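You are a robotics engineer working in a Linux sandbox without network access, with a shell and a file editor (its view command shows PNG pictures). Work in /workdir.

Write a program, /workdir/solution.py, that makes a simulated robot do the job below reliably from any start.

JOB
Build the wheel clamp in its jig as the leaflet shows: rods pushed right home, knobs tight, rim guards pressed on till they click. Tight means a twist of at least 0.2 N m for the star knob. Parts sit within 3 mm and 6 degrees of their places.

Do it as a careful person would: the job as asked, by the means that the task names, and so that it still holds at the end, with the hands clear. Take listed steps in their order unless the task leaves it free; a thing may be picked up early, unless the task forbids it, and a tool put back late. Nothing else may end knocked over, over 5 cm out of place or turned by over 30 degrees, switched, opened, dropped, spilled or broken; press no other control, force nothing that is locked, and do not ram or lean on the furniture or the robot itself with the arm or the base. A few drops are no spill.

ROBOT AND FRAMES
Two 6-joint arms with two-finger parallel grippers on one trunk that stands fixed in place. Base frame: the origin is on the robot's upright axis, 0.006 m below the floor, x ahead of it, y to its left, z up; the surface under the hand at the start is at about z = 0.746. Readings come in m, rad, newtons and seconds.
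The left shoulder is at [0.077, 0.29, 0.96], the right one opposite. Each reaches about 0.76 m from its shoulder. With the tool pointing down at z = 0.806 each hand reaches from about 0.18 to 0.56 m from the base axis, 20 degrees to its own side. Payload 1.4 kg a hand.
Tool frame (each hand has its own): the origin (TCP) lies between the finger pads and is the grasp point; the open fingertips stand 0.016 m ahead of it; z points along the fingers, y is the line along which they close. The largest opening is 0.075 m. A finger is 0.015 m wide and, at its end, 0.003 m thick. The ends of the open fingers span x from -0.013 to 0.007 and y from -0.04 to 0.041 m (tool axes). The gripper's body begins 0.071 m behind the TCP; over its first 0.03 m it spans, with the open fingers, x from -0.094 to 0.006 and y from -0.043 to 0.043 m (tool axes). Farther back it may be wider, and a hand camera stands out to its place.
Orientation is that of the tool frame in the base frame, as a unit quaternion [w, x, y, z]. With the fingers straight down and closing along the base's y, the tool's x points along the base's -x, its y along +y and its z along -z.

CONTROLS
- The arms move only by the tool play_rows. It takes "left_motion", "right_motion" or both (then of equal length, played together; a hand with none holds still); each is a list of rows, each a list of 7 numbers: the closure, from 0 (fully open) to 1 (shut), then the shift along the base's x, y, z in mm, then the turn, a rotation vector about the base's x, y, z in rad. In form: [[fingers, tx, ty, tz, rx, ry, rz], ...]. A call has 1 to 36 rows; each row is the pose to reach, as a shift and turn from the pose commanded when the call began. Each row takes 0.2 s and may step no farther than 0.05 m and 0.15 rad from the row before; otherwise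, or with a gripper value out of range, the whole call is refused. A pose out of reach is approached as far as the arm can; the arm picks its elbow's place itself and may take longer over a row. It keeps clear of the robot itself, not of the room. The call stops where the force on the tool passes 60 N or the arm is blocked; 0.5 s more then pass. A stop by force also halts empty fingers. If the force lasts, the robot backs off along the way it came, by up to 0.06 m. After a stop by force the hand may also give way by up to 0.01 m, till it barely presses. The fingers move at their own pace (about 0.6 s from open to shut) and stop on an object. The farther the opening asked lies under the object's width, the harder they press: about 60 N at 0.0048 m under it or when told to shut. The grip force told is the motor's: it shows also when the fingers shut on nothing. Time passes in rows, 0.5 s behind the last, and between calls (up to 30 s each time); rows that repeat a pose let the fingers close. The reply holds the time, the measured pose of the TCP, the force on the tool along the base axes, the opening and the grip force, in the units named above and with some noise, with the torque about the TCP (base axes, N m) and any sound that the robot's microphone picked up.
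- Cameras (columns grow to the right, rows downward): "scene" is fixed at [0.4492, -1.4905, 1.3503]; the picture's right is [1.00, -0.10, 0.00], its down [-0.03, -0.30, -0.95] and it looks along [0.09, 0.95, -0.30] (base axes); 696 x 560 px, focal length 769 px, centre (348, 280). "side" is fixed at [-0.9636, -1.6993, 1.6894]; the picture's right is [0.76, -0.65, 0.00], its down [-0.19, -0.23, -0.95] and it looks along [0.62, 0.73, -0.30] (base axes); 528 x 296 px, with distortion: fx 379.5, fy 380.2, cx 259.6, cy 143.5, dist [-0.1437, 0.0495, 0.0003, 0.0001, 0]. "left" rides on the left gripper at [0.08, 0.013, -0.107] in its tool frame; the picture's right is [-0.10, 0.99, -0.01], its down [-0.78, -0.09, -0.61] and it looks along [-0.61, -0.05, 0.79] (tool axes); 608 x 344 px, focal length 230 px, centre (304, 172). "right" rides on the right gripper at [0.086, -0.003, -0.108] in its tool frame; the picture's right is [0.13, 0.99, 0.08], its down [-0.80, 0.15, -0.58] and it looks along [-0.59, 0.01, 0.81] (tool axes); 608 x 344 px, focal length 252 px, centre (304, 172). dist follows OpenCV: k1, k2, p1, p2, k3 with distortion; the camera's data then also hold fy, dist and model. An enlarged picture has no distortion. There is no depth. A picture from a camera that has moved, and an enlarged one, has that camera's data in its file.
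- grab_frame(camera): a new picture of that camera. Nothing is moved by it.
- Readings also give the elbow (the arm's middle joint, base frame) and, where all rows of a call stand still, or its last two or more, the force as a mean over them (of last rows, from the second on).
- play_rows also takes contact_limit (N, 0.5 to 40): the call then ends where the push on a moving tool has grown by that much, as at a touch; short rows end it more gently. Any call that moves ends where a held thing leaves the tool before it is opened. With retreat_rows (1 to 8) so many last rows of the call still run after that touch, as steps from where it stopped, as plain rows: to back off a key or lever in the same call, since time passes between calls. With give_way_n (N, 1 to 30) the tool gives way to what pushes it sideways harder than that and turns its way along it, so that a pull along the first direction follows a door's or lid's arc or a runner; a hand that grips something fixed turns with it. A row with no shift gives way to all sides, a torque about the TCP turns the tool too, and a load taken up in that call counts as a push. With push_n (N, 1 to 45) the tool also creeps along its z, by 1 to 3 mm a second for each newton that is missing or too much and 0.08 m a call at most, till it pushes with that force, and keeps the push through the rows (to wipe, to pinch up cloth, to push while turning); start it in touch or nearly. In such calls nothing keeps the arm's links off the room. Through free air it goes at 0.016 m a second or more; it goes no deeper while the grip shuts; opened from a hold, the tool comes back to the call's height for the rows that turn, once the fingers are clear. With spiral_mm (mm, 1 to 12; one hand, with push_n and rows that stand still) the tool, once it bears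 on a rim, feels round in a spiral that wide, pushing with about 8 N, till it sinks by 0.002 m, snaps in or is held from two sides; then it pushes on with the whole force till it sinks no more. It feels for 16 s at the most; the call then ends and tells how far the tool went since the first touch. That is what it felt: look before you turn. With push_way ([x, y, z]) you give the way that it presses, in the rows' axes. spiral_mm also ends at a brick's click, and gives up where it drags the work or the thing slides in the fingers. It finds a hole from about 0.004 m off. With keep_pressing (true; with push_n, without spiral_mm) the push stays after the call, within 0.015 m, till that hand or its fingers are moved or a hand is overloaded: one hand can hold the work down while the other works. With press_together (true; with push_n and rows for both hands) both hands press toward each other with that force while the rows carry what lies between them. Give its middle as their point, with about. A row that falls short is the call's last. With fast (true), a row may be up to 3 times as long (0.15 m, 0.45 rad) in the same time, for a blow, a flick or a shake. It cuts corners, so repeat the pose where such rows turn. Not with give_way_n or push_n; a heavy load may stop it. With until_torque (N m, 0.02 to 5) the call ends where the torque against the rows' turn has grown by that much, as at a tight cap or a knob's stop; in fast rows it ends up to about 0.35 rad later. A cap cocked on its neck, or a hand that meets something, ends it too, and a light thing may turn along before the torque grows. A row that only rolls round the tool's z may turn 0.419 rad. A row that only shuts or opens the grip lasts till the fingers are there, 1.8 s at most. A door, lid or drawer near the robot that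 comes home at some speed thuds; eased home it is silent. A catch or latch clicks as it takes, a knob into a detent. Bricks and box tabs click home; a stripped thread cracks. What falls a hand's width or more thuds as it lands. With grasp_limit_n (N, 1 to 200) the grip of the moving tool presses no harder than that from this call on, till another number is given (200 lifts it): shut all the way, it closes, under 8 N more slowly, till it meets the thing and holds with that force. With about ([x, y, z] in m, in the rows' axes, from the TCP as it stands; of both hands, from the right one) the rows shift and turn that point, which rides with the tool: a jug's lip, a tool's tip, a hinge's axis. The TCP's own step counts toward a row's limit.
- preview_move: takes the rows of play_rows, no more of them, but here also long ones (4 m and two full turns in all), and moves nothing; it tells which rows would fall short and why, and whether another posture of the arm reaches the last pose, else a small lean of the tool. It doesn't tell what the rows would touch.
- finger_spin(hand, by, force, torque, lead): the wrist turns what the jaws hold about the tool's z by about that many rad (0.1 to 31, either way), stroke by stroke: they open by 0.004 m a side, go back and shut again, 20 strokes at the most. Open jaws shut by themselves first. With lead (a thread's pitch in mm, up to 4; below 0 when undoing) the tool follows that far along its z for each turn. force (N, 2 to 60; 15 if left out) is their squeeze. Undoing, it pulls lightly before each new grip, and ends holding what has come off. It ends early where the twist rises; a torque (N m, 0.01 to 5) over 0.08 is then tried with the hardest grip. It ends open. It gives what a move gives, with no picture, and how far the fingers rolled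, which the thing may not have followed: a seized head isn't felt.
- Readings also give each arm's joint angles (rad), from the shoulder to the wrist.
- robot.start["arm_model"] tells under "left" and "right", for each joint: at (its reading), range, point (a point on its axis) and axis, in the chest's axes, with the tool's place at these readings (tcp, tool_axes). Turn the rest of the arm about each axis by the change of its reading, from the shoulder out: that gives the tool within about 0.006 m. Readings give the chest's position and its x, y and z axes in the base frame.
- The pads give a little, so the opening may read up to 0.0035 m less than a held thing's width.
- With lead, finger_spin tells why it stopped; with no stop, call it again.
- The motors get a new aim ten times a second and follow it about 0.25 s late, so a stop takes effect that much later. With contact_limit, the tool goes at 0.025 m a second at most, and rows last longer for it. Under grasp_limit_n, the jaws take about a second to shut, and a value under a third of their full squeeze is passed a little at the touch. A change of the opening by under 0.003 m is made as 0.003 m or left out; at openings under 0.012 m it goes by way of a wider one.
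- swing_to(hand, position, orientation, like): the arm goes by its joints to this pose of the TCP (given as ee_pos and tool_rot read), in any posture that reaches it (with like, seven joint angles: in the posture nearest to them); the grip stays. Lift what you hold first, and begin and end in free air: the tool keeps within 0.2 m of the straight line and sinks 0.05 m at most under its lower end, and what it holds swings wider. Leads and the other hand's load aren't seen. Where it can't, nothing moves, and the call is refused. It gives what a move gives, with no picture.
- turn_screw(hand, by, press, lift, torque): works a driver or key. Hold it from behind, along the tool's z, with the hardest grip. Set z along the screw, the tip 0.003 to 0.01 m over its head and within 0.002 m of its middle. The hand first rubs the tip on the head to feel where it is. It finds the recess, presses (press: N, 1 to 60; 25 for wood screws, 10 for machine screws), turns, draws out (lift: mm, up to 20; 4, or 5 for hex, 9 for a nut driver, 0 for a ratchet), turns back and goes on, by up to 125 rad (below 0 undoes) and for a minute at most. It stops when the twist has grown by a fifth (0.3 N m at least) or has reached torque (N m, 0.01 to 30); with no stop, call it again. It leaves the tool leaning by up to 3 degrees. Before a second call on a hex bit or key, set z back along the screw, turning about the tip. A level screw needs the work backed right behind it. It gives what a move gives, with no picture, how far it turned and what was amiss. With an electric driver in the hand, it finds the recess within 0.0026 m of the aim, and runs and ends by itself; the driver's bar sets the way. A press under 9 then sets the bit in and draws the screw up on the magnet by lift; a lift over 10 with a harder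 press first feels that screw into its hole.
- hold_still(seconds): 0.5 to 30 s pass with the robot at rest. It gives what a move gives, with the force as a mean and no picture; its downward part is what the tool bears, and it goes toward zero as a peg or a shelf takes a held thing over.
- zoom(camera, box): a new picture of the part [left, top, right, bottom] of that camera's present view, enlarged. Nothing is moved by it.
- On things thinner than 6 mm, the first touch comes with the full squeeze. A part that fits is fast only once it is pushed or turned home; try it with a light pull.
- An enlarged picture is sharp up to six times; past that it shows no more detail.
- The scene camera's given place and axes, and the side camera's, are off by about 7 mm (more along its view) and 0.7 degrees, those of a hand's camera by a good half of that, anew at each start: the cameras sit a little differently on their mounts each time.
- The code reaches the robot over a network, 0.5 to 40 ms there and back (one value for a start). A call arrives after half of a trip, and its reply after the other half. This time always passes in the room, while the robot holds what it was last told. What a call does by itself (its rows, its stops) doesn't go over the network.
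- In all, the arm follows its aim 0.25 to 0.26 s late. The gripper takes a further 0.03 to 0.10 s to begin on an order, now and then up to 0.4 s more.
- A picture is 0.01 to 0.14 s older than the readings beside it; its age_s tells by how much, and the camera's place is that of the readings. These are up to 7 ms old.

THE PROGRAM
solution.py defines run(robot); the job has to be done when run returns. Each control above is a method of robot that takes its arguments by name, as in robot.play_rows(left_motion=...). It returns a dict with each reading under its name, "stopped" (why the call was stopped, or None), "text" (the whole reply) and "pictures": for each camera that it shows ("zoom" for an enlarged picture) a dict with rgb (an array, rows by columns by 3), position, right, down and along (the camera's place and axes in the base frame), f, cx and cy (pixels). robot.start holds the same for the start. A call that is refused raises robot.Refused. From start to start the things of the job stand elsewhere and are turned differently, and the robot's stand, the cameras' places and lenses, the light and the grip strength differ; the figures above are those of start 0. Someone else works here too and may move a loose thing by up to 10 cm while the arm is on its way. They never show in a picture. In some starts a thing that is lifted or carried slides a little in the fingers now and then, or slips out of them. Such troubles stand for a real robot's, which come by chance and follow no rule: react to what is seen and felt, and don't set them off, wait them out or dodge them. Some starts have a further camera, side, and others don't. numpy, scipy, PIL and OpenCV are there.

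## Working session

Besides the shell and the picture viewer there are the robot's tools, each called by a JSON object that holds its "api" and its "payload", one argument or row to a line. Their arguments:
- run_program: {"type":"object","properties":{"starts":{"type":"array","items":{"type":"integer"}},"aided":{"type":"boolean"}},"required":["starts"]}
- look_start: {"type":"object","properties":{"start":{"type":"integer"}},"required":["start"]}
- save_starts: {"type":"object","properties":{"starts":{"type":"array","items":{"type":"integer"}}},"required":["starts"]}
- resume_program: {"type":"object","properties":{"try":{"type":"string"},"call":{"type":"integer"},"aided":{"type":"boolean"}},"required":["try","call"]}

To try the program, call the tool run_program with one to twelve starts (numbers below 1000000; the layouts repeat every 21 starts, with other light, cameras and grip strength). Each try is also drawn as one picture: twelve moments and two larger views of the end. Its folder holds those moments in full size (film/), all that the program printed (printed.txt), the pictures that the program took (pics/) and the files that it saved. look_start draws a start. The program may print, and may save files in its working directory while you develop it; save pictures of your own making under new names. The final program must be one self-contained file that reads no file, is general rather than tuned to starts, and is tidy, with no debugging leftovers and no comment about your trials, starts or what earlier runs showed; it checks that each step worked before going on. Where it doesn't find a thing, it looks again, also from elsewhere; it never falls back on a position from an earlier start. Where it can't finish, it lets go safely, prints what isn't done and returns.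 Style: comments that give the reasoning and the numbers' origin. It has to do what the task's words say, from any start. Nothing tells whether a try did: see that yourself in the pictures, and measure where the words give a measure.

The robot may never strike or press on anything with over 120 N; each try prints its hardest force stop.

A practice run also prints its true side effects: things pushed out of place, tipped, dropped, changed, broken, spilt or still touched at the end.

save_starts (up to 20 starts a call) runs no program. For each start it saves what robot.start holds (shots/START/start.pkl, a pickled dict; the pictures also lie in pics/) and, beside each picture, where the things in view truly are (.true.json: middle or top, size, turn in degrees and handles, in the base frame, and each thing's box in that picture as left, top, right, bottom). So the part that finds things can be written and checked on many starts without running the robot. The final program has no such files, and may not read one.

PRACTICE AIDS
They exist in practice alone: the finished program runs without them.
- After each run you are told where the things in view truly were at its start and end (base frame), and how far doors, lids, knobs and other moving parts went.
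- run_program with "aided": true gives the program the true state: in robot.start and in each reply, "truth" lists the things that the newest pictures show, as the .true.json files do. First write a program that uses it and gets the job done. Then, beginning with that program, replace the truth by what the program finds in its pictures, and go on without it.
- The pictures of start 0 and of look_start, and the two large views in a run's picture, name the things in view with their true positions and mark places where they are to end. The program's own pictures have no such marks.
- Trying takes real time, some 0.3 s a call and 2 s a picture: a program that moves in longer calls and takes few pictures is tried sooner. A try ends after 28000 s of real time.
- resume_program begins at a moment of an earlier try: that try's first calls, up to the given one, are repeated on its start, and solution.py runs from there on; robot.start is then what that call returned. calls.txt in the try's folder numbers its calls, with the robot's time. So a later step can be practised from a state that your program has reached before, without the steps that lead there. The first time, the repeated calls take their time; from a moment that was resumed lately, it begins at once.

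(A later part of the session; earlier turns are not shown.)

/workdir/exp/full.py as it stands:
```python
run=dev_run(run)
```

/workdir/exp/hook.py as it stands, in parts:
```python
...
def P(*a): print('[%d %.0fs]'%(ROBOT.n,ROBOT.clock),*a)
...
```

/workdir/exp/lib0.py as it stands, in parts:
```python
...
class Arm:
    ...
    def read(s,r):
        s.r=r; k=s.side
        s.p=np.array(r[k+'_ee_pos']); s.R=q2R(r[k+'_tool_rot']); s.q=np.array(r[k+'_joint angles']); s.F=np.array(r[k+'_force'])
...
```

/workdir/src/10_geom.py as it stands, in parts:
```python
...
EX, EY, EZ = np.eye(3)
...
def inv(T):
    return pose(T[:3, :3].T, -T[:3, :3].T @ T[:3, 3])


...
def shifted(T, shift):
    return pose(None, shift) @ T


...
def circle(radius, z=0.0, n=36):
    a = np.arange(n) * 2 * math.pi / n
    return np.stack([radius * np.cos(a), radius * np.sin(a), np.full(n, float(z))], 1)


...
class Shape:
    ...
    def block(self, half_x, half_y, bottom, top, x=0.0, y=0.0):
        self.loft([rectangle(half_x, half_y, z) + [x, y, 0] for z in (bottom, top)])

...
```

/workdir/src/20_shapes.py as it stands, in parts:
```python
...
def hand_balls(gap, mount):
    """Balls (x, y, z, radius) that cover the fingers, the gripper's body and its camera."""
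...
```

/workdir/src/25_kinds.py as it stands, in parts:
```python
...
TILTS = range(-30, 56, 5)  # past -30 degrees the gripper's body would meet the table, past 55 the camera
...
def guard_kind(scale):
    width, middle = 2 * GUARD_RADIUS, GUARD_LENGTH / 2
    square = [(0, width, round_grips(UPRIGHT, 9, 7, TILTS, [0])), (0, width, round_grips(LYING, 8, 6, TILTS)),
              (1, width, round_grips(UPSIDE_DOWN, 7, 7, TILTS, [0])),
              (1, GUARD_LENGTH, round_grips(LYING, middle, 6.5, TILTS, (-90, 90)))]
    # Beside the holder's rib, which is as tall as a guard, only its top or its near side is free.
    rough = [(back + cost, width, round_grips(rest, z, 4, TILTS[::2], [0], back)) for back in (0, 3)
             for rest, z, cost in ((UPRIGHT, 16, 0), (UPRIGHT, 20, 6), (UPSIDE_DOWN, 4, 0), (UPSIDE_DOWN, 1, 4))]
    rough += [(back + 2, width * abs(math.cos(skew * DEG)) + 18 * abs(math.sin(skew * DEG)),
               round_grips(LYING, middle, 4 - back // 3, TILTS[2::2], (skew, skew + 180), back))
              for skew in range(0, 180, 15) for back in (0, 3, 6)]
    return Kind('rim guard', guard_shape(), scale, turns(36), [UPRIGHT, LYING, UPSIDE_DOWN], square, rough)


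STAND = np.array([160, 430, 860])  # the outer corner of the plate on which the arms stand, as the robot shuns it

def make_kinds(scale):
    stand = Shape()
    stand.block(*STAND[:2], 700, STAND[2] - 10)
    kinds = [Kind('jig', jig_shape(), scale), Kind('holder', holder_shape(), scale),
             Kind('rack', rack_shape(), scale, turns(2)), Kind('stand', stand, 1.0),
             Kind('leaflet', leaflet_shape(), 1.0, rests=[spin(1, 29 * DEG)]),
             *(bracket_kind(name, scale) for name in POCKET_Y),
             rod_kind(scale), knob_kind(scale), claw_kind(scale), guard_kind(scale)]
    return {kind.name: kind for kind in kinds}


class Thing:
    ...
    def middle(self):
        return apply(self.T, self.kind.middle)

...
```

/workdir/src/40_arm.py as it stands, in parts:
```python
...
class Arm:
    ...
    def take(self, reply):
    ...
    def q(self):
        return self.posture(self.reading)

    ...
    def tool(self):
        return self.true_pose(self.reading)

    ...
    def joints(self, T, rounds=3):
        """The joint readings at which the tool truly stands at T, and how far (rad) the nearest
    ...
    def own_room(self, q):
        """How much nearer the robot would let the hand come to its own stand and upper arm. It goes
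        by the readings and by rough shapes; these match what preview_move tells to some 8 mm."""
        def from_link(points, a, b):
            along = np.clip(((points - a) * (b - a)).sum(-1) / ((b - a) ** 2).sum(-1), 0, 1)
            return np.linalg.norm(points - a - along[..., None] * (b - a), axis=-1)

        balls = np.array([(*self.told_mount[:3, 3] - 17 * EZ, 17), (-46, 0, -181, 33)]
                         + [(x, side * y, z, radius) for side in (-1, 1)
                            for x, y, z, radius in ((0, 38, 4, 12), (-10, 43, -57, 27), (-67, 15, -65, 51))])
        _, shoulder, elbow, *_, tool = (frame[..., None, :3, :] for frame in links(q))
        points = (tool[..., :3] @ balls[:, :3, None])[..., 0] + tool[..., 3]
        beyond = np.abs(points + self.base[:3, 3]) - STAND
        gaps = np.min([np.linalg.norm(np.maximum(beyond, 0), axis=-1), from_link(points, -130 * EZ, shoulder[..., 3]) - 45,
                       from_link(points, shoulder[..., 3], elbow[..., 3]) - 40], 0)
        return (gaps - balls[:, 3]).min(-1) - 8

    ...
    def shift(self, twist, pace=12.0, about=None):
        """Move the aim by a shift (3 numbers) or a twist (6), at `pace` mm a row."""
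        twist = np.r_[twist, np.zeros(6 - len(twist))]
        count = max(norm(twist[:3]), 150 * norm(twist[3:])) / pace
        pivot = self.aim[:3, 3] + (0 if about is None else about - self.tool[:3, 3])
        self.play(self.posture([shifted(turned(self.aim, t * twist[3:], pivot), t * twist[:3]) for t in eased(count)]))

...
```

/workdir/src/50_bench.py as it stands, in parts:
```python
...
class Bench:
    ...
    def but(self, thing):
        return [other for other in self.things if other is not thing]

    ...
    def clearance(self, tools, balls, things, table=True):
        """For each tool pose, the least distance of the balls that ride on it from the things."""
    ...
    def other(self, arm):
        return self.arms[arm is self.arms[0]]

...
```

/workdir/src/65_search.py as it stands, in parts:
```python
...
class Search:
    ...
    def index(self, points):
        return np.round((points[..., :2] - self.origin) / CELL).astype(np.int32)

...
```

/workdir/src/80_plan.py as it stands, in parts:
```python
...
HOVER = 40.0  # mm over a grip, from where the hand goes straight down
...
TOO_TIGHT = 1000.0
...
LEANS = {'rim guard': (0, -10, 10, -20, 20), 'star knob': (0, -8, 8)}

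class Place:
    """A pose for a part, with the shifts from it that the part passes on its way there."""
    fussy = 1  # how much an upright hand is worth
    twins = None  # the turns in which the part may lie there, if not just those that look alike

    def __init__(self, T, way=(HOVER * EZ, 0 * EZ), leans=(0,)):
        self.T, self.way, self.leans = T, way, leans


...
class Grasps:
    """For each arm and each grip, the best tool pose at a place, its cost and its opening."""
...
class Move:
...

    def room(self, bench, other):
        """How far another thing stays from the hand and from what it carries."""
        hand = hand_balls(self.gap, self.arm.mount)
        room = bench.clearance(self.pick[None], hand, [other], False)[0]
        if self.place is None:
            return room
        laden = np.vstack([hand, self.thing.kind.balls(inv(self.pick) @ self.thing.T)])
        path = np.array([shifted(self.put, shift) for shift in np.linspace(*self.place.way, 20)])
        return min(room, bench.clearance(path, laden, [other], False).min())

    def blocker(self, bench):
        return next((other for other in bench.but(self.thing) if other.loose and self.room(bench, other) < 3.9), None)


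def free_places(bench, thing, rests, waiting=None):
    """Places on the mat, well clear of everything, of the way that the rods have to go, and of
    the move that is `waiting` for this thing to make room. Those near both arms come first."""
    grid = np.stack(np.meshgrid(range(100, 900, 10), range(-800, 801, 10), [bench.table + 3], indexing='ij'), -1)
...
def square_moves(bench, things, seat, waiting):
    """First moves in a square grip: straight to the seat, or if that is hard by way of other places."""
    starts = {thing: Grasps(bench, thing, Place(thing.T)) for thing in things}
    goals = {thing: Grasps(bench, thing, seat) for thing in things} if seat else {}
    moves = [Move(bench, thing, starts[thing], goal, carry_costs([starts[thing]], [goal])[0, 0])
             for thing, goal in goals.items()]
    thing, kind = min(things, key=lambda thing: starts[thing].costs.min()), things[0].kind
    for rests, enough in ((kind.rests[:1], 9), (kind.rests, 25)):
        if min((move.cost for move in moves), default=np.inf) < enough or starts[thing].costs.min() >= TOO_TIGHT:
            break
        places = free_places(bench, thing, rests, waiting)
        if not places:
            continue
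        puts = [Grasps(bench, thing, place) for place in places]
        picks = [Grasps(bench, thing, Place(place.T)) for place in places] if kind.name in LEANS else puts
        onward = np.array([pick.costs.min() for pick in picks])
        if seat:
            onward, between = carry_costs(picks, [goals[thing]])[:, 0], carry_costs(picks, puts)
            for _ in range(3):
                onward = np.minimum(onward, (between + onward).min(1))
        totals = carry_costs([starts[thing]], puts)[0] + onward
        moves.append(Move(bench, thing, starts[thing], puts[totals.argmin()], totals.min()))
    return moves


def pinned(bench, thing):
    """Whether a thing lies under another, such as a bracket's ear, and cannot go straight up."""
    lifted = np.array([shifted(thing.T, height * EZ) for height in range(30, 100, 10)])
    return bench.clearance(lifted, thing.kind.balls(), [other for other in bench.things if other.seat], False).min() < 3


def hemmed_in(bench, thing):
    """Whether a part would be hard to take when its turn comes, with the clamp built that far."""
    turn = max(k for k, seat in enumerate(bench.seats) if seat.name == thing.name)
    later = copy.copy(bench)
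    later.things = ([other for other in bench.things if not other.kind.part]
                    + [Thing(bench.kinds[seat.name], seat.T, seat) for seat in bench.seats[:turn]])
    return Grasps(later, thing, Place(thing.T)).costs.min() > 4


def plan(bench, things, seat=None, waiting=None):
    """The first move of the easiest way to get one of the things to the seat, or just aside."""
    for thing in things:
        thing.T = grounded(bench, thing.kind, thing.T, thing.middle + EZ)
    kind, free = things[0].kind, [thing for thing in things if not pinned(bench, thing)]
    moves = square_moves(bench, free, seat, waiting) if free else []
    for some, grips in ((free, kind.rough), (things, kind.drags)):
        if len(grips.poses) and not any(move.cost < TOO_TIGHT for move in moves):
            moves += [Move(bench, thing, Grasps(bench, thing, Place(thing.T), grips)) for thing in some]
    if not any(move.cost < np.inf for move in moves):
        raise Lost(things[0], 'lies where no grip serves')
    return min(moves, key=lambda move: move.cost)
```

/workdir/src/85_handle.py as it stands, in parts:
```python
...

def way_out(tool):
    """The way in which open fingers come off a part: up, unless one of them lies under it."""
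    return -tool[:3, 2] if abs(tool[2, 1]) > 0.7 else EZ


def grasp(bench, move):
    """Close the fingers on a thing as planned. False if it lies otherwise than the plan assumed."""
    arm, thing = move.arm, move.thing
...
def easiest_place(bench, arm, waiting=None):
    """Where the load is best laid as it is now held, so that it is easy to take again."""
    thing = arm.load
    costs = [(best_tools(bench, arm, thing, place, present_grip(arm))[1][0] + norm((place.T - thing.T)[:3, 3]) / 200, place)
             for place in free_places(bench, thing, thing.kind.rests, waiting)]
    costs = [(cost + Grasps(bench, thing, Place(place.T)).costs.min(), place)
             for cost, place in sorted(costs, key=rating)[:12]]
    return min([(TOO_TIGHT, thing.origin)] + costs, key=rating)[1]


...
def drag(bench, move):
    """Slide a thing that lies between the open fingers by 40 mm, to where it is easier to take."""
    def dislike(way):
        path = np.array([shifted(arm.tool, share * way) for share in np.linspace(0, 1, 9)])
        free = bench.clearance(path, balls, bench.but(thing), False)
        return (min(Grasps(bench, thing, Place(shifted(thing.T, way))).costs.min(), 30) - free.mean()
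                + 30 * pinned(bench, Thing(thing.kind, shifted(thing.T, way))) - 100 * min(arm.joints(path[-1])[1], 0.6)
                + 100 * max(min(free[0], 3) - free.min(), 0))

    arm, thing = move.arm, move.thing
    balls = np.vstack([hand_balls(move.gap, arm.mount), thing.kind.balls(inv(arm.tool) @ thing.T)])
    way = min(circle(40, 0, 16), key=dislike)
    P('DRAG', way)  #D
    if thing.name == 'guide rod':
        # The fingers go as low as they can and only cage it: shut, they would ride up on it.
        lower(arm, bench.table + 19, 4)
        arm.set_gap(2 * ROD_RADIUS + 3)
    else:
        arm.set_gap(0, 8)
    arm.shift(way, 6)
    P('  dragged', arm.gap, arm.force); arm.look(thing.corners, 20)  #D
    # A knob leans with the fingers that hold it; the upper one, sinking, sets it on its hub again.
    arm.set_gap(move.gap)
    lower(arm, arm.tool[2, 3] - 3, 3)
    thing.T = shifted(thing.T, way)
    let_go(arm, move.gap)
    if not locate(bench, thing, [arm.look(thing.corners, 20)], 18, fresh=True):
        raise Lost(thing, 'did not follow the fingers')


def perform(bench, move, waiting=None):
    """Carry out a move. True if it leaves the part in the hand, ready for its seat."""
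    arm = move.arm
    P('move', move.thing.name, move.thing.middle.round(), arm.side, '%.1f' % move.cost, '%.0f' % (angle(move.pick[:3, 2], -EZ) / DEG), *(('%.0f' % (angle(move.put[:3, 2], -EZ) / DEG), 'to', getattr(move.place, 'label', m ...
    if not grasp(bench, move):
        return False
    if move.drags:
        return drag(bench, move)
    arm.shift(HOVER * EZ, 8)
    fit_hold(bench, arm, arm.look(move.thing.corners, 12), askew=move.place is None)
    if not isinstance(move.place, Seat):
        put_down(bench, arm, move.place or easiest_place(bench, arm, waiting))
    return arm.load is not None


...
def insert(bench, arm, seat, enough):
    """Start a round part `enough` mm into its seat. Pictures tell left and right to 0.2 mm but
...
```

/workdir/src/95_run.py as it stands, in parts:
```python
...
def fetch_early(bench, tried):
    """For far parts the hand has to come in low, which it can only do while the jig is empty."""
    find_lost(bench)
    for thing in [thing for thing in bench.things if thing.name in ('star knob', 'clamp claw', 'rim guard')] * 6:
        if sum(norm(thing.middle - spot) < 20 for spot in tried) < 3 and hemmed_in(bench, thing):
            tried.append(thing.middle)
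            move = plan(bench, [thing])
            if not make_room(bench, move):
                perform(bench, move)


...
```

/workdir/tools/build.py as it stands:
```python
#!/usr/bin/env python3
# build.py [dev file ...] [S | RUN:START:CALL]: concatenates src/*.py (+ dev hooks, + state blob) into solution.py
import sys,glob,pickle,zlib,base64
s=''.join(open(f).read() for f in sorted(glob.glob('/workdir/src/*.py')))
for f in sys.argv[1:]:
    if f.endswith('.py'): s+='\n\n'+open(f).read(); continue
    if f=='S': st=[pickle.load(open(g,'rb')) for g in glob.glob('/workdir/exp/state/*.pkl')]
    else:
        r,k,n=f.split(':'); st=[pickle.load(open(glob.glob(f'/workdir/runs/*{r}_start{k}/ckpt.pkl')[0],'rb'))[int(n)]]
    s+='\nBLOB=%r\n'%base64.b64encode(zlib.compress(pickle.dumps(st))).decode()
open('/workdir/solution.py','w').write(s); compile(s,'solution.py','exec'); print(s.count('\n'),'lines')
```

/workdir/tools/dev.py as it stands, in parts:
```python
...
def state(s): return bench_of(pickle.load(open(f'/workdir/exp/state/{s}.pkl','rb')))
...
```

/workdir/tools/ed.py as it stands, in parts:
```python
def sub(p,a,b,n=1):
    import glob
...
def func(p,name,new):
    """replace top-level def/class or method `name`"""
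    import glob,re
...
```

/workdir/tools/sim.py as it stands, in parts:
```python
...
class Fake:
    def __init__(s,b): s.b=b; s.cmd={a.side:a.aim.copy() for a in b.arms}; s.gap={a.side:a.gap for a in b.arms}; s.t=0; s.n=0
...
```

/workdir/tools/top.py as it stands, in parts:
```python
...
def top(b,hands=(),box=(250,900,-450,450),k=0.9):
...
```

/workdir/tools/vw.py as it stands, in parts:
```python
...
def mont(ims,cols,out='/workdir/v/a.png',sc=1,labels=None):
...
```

View /workdir/v/a.png

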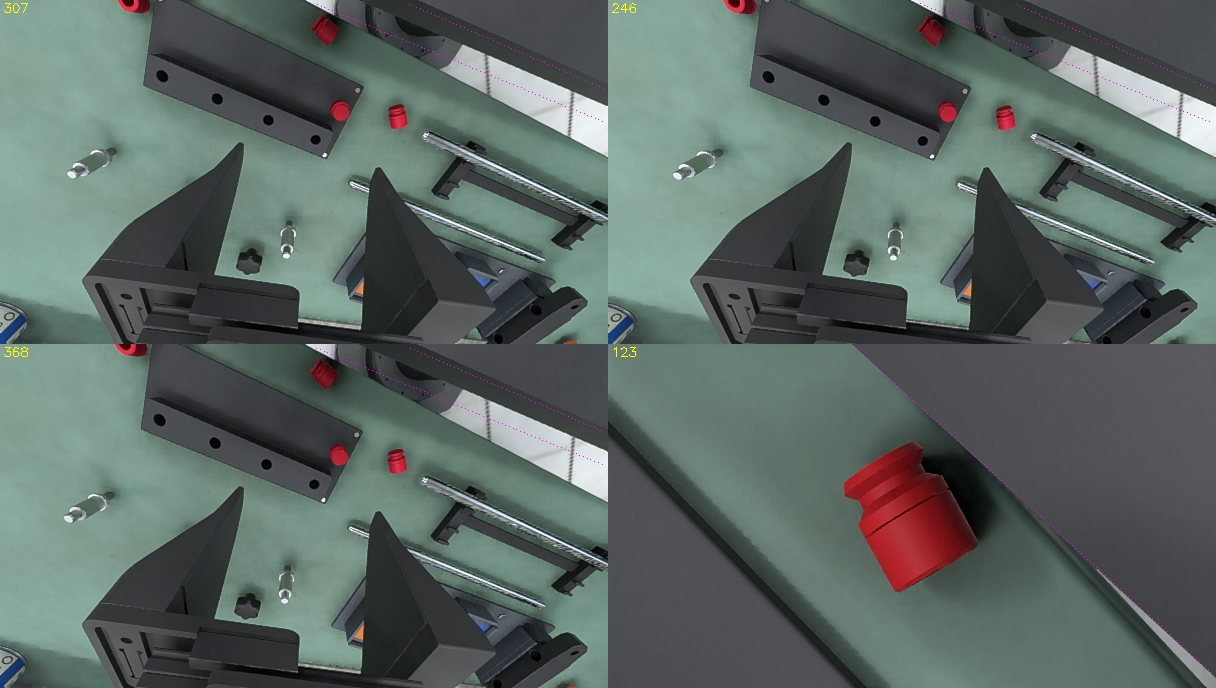

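```bash
cd /workdir && cat exp/prev.py; ls runs/037* runs/038*; grep -n "hand_balls" -A22 src/20_shapes.py | head -50
```

```text
import re
@dev_run
def run(robot):
    b=Bench(robot); rng=np.random.default_rng(1); out=[]
    for arm in b.arms:
        n=0
        while n<350:
            p=np.array([rng.uniform(200,360),arm.base[1,3]+rng.uniform(-330,330),rng.uniform(780,1020)])
            T=at(*p)@facing(heading(p-arm.base[:3,3])+rng.normal()*0.6,rng.uniform(-30,60)*DEG)@spin(2,rng.choice([0,0,1,1,1])*rng.uniform(-2,2))
            d=unit(unit(arm.base[:3,3]-[0,0,rng.uniform(0,400)]-p)+0.4*rng.normal(size=3))
            path=np.array([shifted(T,4*k*d) for k in range(36)])
            q=arm.posture(path); ok=np.minimum(q-JOINT_LOW,JOINT_HIGH-q).min(1)>0.03
            m=36 if ok.all() else ok.argmin()
            if m<12: continue
            n+=1; c=rng.choice([0,0.6])
            r=robot.r.preview_move(**{arm.side+'_motion':[[c,*twist_to(arm.aim,P_).tolist()] for P_ in path[:m]]})
            out.append((arm.side,arm.told_mount,c,path[:m],r['text']))
    pickle.dump(out,open('prev.pkl','wb'))
runs/037_start13:
calls.txt
ckpt.pkl
film
film.png
log.pkl
pics
play.pkl
printed.txt
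solution.py

runs/038_start10:
calls.txt
ckpt.pkl
film
film.png
log.pkl
pics
play.pkl
prev.pkl
printed.txt
solution.py

runs/038_start13:
calls.txt
ckpt.pkl
film
film.png
log.pkl
pics
play.pkl
prev.pkl
printed.txt
solution.py
153:def hand_balls(gap, mount):
154-    """Balls (x, y, z, radius) that cover the fingers, the gripper's body and its camera."""
155-    balls = []
156-    for z in (15, 11, 6, 0, -7, -15, -25, -37, -50):
157-        radius = 1 + 0.08 * (15 - z)
158-        far, thick = np.interp(z, FINGER_Z, FINGER_FAR), np.interp(z, FINGER_Z, FINGER_THICK)
159-        inner, outer = gap / 2 + radius, gap / 2 + thick - radius / 2
160-        spots = [(6.5, inner), *np.linspace((6.5, outer), (far + 0.5, inner + 1), 3 + (z < 5))]
161-        balls += [(x, side * y, z, radius) for x, y in spots for side in (-1, 1)]
162-    for y in np.linspace(-1, 1, 5) * max(40, gap / 2 + 16):
163-        balls += [(x, y, z, 13) for x, z in ((-86, -64), (-55, -70), (-25, -70), (4, -64), (6, -90))]
164-    # The camera is a cube of 24 mm behind its lens, on a thin bracket from the wrist.
165-    balls += [(*p, 6) for p in apply(mount, list(itertools.product((-8, 8), (-8, 8), (-4, -22))))]
166-    balls += [(*p, 10) for p in np.linspace(apply(mount, (0, 22, -20)), (5, 0, -122), 4)]
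167-    balls += [(-44, 0, -115, 38), (-44, 0, -170, 50)]
168-    return np.array(balls)
```

View /workdir/shots/10/pics/000_scene.png

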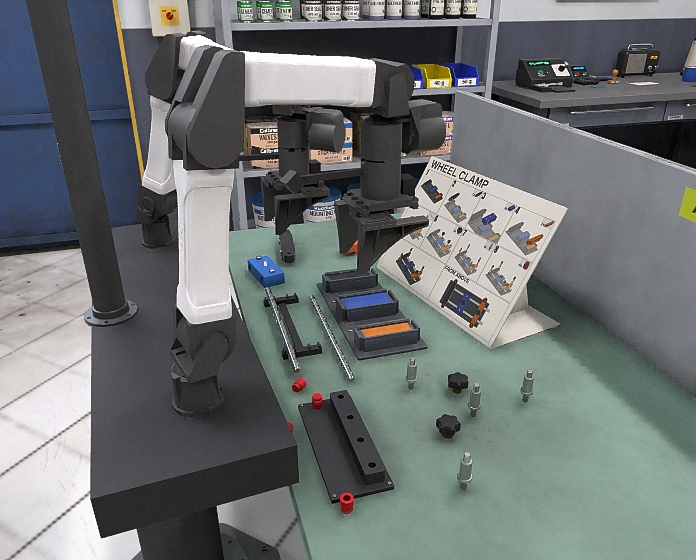

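```bash
cd /workdir && grep -n "STAND" src/*.py | cut -c1-140; python3 - <<'E'
import sys; sys.path.insert(0,'tools')
from ed import *
sub('25_',"STAND = np.array([160, 430, 860])  # the outer corner of the plate on which the arms stand, as the robot shuns it",
 "STAND_Z, STAND_HALF = 830, np.array([160, 430, 20])  # the slab that the arms stand on: its middle and half size")
sub('25_',"stand.block(*STAND[:2], 700, STAND[2] - 10)","stand.block(*STAND_HALF[:2], STAND_Z - STAND_HALF[2], STAND_Z + STAND_HALF[2])")
sub('25_',"4 - back // 3, TILTS[2::2], (skew","4 - back // 3, TILTS[::2], (skew")
sub('40_',"beyond = np.abs(points + self.base[:3, 3]) - STAND","beyond = np.abs(points + self.base[:3, 3] - STAND_Z * EZ) - STAND_HALF - 10 * EZ")
sub('80_',"""class Place:
""","""def upwards(T):
    \"\"\"The way up from a spot; close to the robot's stand it leans away from that.\"\"\"
    return EZ + np.clip((STAND_HALF[0] + 45 - T[0, 3]) / HOVER, 0, 0.6) * EX


class Place:
""")
sub('80_',"""    def __init__(self, T, way=(HOVER * EZ, 0 * EZ), leans=(0,)):
        self.T, self.way, self.leans = T, way, leans""","""    def __init__(self, T, way=None, leans=(0,)):
        self.T, self.way, self.leans = T, way or (HOVER * upwards(T), 0 * EZ), leans""")
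sub('85_',"abs(tool[2, 1]) > 0.7 else EZ","abs(tool[2, 1]) > 0.7 else upwards(tool)")
sub('85_',"    arm.shift(HOVER * EZ, 8)\n","    arm.shift(HOVER * upwards(arm.tool), 8)\n")
func('80_','hemmed_in','''
def when_due(bench, thing):
    """The bench as it will be when a part's turn comes, with the clamp built that far."""
    turn = max(k for k, seat in enumerate(bench.seats) if seat.name == thing.name)
    later = copy.copy(bench)
    later.things = ([other for other in bench.things if not other.kind.part]
                    + [Thing(bench.kinds[seat.name], seat.T, seat) for seat in bench.seats[:turn]])
    return later


def cost_when_due(bench, thing, T):
    """How hard a part would be to take from this pose when its turn comes."""
    later = when_due(bench, thing)
    return TOO_TIGHT if pinned(later, Thing(thing.kind, T)) else Grasps(later, thing, Place(T)).costs.min()
''')
sub('80_',"""        picks = [Grasps(bench, thing, Place(place.T)) for place in places] if kind.name in LEANS else puts
        onward = np.array([pick.costs.min() for pick in picks])
        if seat:
            onward,""","""        if seat is None:
            onward = 2 * np.array([cost_when_due(bench, thing, place.T) for place in places])
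        else:
            picks = [Grasps(bench, thing, Place(place.T)) for place in places] if kind.name in LEANS else puts
            onward,""")
sub('80_',"""    kind, free = things[0].kind, [thing for thing in things if not pinned(bench, thing)]
""","""    kind = things[0].kind
    free = [thing for thing in things if not pinned(bench, thing)] or ([] if len(kind.drags.poses) else things)
""")
sub('85_',"(cost + Grasps(bench, thing, Place(place.T)).costs.min(), place)","(cost + cost_when_due(bench, thing, place.T), place)")
sub('95_',"and hemmed_in(bench, thing):","and cost_when_due(bench, thing, thing.T) > 4:")
sub('85_',"""        return (min(Grasps(bench, thing, Place(shifted(thing.T, way))).costs.min(), 30) - free.mean()
                + 30 * pinned(bench, Thing(thing.kind, shifted(thing.T, way))) - 100 * min(arm.joints(path[-1])[1], 0.6)
                + 100 * max(min(free[0], 3) - free.min(), 0))""",
"""        q, slack = arm.joints(path[-1])
        return (min(Grasps(bench, thing, Place(shifted(thing.T, way))).costs.min(), 30) - free.mean()
                + 30 * pinned(bench, Thing(thing.kind, shifted(thing.T, way))) - 100 * min(q[2], 1.2)
                + 100 * max(min(free[0], 3) - free.min(), 0) + TOO_TIGHT * (slack < 0))""")
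E
export OMP_NUM_THREADS=1; (timeout 560 python3 tools/sim.py -a 4 7 10 > /tmp/s0.txt 2>&1 &) ; timeout 560 python3 tools/sim.py -v 6 > /tmp/s1.txt 2>&1; head -12 /tmp/s1.txt; sleep 100; cat /tmp/s0.txt
```

```text
src/25_kinds.py:134:STAND = np.array([160, 430, 860])  # the outer corner of the plate on which the arms stand, as the robot shuns it
src/25_kinds.py:139:    stand.block(*STAND[:2], 700, STAND[2] - 10)
src/40_arm.py:185:        beyond = np.abs(points + self.base[:3, 3]) - STAND
move star knob [755. -69. 754.] right 7.0 58 ROUGH
DRAG [-15.31  36.96   0.  ]
!hit star knob -2@fetch_early>drag>let_go>shift
move star knob [740. -32. 754.] right 7.0 58 ROUGH
!hit star knob -0@fetch_early>grasp>settle>shift
DRAG [ 15.31 -36.96   0.  ]
!hit star knob -1@fetch_early>drag>let_go>shift
move star knob [755. -69. 754.] right 7.0 58 ROUGH
DRAG [-15.31  36.96   0.  ]
!hit star knob -2@fetch_early>drag>let_go>shift
move star knob [740. -32. 754.] right 7.0 58 ROUGH
!hit star knob -0@fetch_early>grasp>settle>shift
4 ok 67s/783s clL3+ | brL3 | caL4 | brL9 | clR5+ roR3 | clR3+ roR3 | knR5 {30} | knR4 {32} | clL4 | clR5 | clL3 | clR3 | guL8 | guR17 | guR10+ guL7 | guR12+ guR7
7 ok 42s/761s clR4+ knR4+ | brL3 | caL4 | brL12+ brR8 | roR3 clR3+ | clR5+ roR3 | knR4 {36} | knR4 {37} | clL4 | clR4 | clL3 | clR3 | guR8 | guR7 | guR9 | guR11+ guR8
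```

```bash
cd /workdir && cat /tmp/s0.txt | tail -1; cat > /tmp/a.py <<'E'
import sys; sys.path.insert(0,'/workdir/tools')
from top import *
b=state(6); b.unseen=0
t=max((t for t in b.things if t.name=='star knob'),key=lambda t:t.middle[0])
m=plan(b,[t]); arm=m.arm
balls=np.vstack([hand_balls(m.gap,arm.mount),t.kind.balls(inv(m.pick)@t.T)])
for way in circle(40,0,16):
    path=np.array([shifted(m.pick,s*way) for s in np.linspace(0,1,9)]); free=b.clearance(path,balls,b.but(t),False); q,s=arm.joints(path[-1])
    print(way,free[[0,4,8]],Grasps(b,t,Place(shifted(t.T,way))).costs.min().round(),q[2].round(2),s.round(2))
mont([top(b,[(m.pick,balls)],box=(450,900,-350,250),k=1.4)],1)
E
python3 /tmp/a.py
```

```text
7 ok 42s/761s clR4+ knR4+ | brL3 | caL4 | brL12+ brR8 | roR3 clR3+ | clR5+ roR3 | knR4 {36} | knR4 {37} | clL4 | clR4 | clL3 | clR3 | guR8 | guR7 | guR9 | guR11+ guR8
[40.  0.  0.] [12.1  20.66  8.3 ] inf 0.1 -0.29
[36.96 15.31  0.  ] [12.1  21.   11.72] inf 0.1 -0.29
[28.28 28.28  0.  ] [12.1  21.   16.56] inf 0.11 -0.28
[15.31 36.96  0.  ] [12.1  21.    8.67] inf 0.11 -0.28
[ 0. 40.  0.] [12.1  17.54  6.63] inf 0.62 0.23
[-15.31  36.96   0.  ] [12.1  10.42  6.66] inf 0.86 0.47
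[-28.28  28.28   0.  ] [12.1   2.71 -0.52] 1127.0 1.02 0.57
[-36.96  15.31   0.  ] [ 12.1   -3.07 -13.96] 5.0 1.13 0.58
[-40.   0.   0.] [ 12.1   -6.8  -13.96] 2.0 1.19 0.59
[-36.96 -15.31   0.  ] [ 12.1   -5.88 -13.96] 2.0 1.2 0.61
[-28.28 -28.28   0.  ] [ 12.1   -6.89 -13.96] 2.0 1.15 0.62
[-15.31 -36.96   0.  ] [ 12.1   -2.99 -10.32] 3.0 1.05 0.64
[ -0. -40.   0.] [12.1   0.15 -3.37] 3761.0 0.89 0.5
[ 15.31 -36.96   0.  ] [12.1   3.53  1.1 ] inf 0.67 0.28
[ 28.28 -28.28   0.  ] [12.1  10.12 13.48] inf 0.1 -0.29
[ 36.96 -15.31   0.  ] [12.1  17.27 10.18] inf 0.1 -0.29
```

View /workdir/v/a.png

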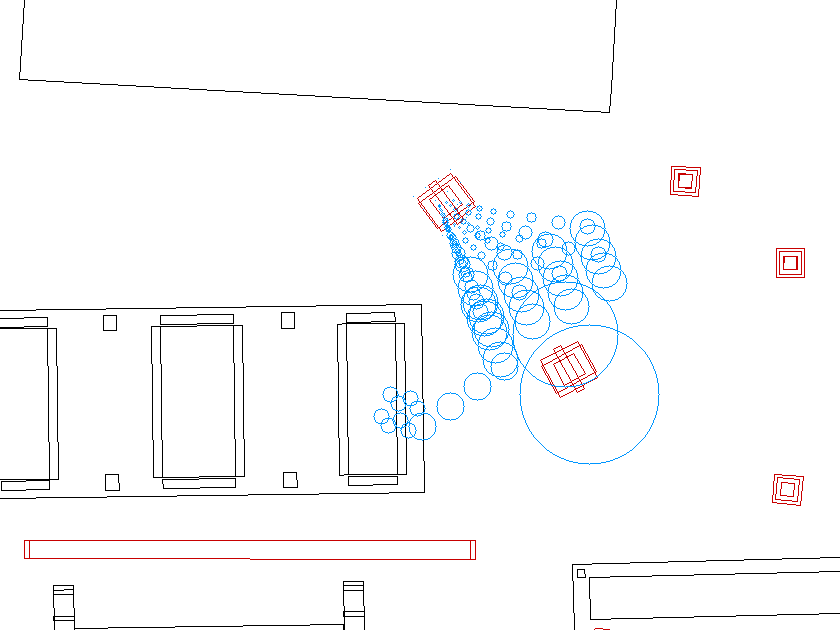

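```bash
cd /workdir && python3 - <<'E'
import sys; sys.path.insert(0,'tools')
from ed import *
func('85_','way_out','')
sub('80_',"""class Place:
""",'''def way_out(tool):
    """The way in which open fingers come off a part: up, unless one of them lies under it."""
    return -tool[:3, 2] if abs(tool[2, 1]) > 0.7 else upwards(tool)


class Place:
''')
func('80_','room','''
    def room(self, bench, other):
        """How far another thing stays from the hand and from what it carries."""
        def leaving(tool):
            tools = np.array([shifted(tool, share * HOVER * way_out(tool)) for share in (0, 0.5, 1)])
            return bench.clearance(tools, hand, [other], False).min()

        hand = hand_balls(self.gap, self.arm.mount)
        if self.place is None:
            return leaving(self.pick)
        path = np.array([shifted(self.put, shift) for shift in np.linspace(*self.place.way, 20)])
        return min(leaving(self.pick), bench.clearance(path, self.laden, [other], False).min(), leaving(path[-1]))

    @property
    def laden(self):
        return np.vstack([hand_balls(self.gap, self.arm.mount), self.thing.kind.balls(inv(self.pick) @ self.thing.T)])
''')
sub('80_','''def plan(bench, things''','''def aim_drag(bench, move):
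    """Choose the way in which a thing is slid by 40 mm, to where it is easier to take."""
    def dislike(way):
        path = np.array([shifted(move.pick, share * way) for share in np.linspace(0, 1, 9)])
        free = bench.clearance(path, move.laden, [other for other in bench.things if not other.loose], False)
        slid, (q, slack) = Thing(thing.kind, shifted(thing.T, way)), move.arm.joints(path[-1])
        return (min(Grasps(bench, thing, Place(slid.T)).costs.min(), 30) + 30 * pinned(bench, slid) - free.mean()
                + 100 * max(min(free[0], 3) - free.min(), 0) - 100 * min(q[2], 1.2) + TOO_TIGHT * (slack < 0))

    thing = move.thing
    way = min(circle(40, 0, 16), key=dislike)
    move.place, move.put = Place(shifted(thing.T, way), (-way, 0 * EZ)), shifted(move.pick, way)


def plan(bench, things''')
sub('80_',"""    return min(moves, key=lambda move: move.cost)
""","""    best = min(moves, key=lambda move: move.cost)
    if best.drags:
        aim_drag(bench, best)
    return best
""")
s=open('src/85_handle.py').read()
a=s.index('    """Slide a thing that lies between'); b=s.index("    P('DRAG'")
s=s[:a]+'''    """Slide a thing that lies between the open fingers."""
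    arm, thing, way = move.arm, move.thing, -move.place.way[0]
'''+s[b:]
open('src/85_handle.py','w').write(s)
E
cat /tmp/s0.txt | tail -1; export OMP_NUM_THREADS=1; (timeout 560 python3 tools/sim.py -a 13 1 > /tmp/s0.txt 2>&1 &) ; timeout 560 python3 tools/sim.py -a 6 3 17 > /tmp/s1.txt 2>&1; cat /tmp/s1.txt /tmp/s0.txt
```

```text
7 ok 42s/761s clR4+ knR4+ | brL3 | caL4 | brL12+ brR8 | roR3 clR3+ | clR5+ roR3 | knR4 {36} | knR4 {37} | clL4 | clR4 | clL3 | clR3 | guR8 | guR7 | guR9 | guR11+ guR8
6 ok 54s/883s knR4+ knR6+ knR7+ | brL4 | caL5 | brL12~ brL8 | roR5 | roR5 | knL5 {25} | knR6 {22} | clL7 | clR12 | clR7+ clL4 | clR12+ clR4 | guR17+ guL14+ guL8 | guR18 | guR10+ guL4 | guR8
3 ok 24s/870s knR8+ | brL9+ brL5 | caL4 | brL6 | roL16+ clR3+ roR3 | roL8+ clR3+ clR3+ roR4 | knL3 {31} | knR3 {34} | clL5 | clR5 | clR6 | clR3 | guL8 | guR5 | guR10+ guL3 | guL24
17 ok 50s/822s knR5+ !hidden star knob 0.37@fetch_early>grasp>locate | brL7+ brL3 | caL4 | brL7 | roR3 | roR0+ clR3+ roR3 clR3+ | knR4 {32} | knR3 {37} | clL4 | clR3 | clL3 | clR3 | guL9 | guR4 | guR11+ guL4 | guR14+ guR7
13 FAIL 53s/1079s guR3~ | brL7 | caL3 | brL4 | roR4 | roR6+ roR6+ !own -4@drag>let_go>shift roR8+ !own -4@grasp>travel roR8+ roR8+ roR8+ roR8+ roR8+ roR8+ roR8+ roR8+ roR8+ !T<no guide rod could be brought> roR8+ roR8+ roR8+ roR8+ roR8+ roR8+ roR8+ roR8+ roR8+ roR8+ roR8+ roR8+ !T<no guide rod could be brought> roR8+ roR8+ roR8+ roR8+ roR8+ roR8+ roR8+ roR8+ roR8+ roR8+ roR8+ roR8+ !T<no guide rod could be brought>
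1 ok 21s/870s knR5+ | brL9+ brL4 | caL4 | brL9 | roR4 | clR3+ clR3+ roR4 | knR9+ knL5 {32} | knR12 {27} | clL5 | clL6 | clR7+ clL3 | clR6 | guL6 | guR12+ guL6 | guR14+ guL3 | guR8
```

```bash
cd /workdir && python3 - <<'E'
import sys; sys.path.insert(0,'tools')
from ed import *
sub('80_',"slid, (q, slack) = Thing(thing.kind, shifted(thing.T, way)), move.arm.joints(path[-1])","slid = Thing(thing.kind, shifted(thing.T, way))")
sub('80_',"- 100 * min(q[2], 1.2) + TOO_TIGHT * (slack < 0))","- 100 * min(move.arm.joints(path[-1])[1], 0.6))")
E
pkill -f sim.py; export OMP_NUM_THREADS=1; (timeout 200 python3 tools/sim.py -a 13 > /tmp/s0.txt 2>&1 &) ; timeout 150 python3 -u tools/sim.py -v 10 > /tmp/s1.txt 2>&1; grep -h -v "^seated\|^tight\|^rod short\|^push" /tmp/s1.txt /tmp/s0.txt | cut -c1-300
```

```text
move end bracket [382. 406. 754.] left 3.5 0 0 to end bracket
move head carriage [293. 282. 761.] left 3.6 5 5 to head carriage
move sliding bracket [594. 352. 761.] left 5.0 25 25 to sliding bracket
!host hidden 0.2@set_bracket>offer
move clamp claw [ 479. -347.  770.] right 3.3 0 0 to [ 560. -210.  739.]
move guide rod [340. -30. 746.] right 6.2 0 10 to far guide rod
short 0.0
shove right 2.2 [ 0.06  0.64 -0.77] [-0.07 -0.76 -0.64] None
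move clamp claw [ 419. -242.  770.] right 3.5 5 5 to [ 240. -120.  739.]
move guide rod [340. -29. 746.] right 4.8 0 0 to near guide rod
short 0.0
shove right 2.2 [ 0.06  0.64 -0.77] [-0.07 -0.76 -0.64] None
move star knob [ 492. -280.  753.] right 4.0 10 10 to star knob of the head carriage
move star knob [ 416. -372.  753.] right 3.6 0 0 to star knob of the sliding bracket
move clamp claw [ 240. -120.  770.] left 4.0 10 10 to far claw of the end bracket
move clamp claw [ 560. -210.  770.] right 3.3 5 5 to far claw of the sliding bracket
move clamp claw [ 584. -347.  770.] right 5.1 25 25 to near claw of the end bracket
move clamp claw [ 382. -476.  770.] right 3.8 0 0 to near claw of the sliding bracket
move rim guard [ 233. -175.  748.] right 11.9 10 10 to [ 367. -278.  748.]
move rim guard [ 360. -270.  748.] left 8.3 45 45 to rim guard on the far claw of the end bracket
move rim guard [ 244. -240.  757.] right 18.5 40 30 to [ 367. -278.  748.]
move rim guard [ 360. -270.  748.] right 7.5 50 40 to rim guard on the far claw of the sliding bracket
move rim guard [ 214. -449.  750.] right 14.8 35 45 to [289. 189. 748.]
move rim guard [290. 200. 748.] left 7.6 45 45 to rim guard on the near claw of the end bracket
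move rim guard [ 179. -276.  756.] right 14.7 25 15 to [ 367. -278.  748.]
!hidden rim guard 0.44@grasp>locate
move rim guard [ 360. -270.  748.] right 7.4 50 40 to rim guard on the near claw of the sliding bracket
10 ok 143s/800s !host hidden 0.2@set_bracket>offer !hidden rim guard 0.44@grasp>locate
13 ok 90s/745s guR3~ | brL7 | caL3 | brL4 | roR4 | roR6+ !hit guide rod -4@drag>set_gap !hit guide rod -5@drag>lower>shift clR3+ roR3 | knR4 {37} | knR3 {37} | clL3 | clR3 | clL5 | clR3 | guL4 | guR12 | guR11+ guL8 | guR15+ guR7
```

```bash
cd /workdir && python3 tools/build.py exp/hook.py exp/full.py && rm -rf /tmp/srcA && export OMP_NUM_THREADS=1 && (nohup nice python3 -u tools/sim.py $(seq 100 139) > /tmp/r0.txt 2>&1 &)
```

```text
2912 lines
```

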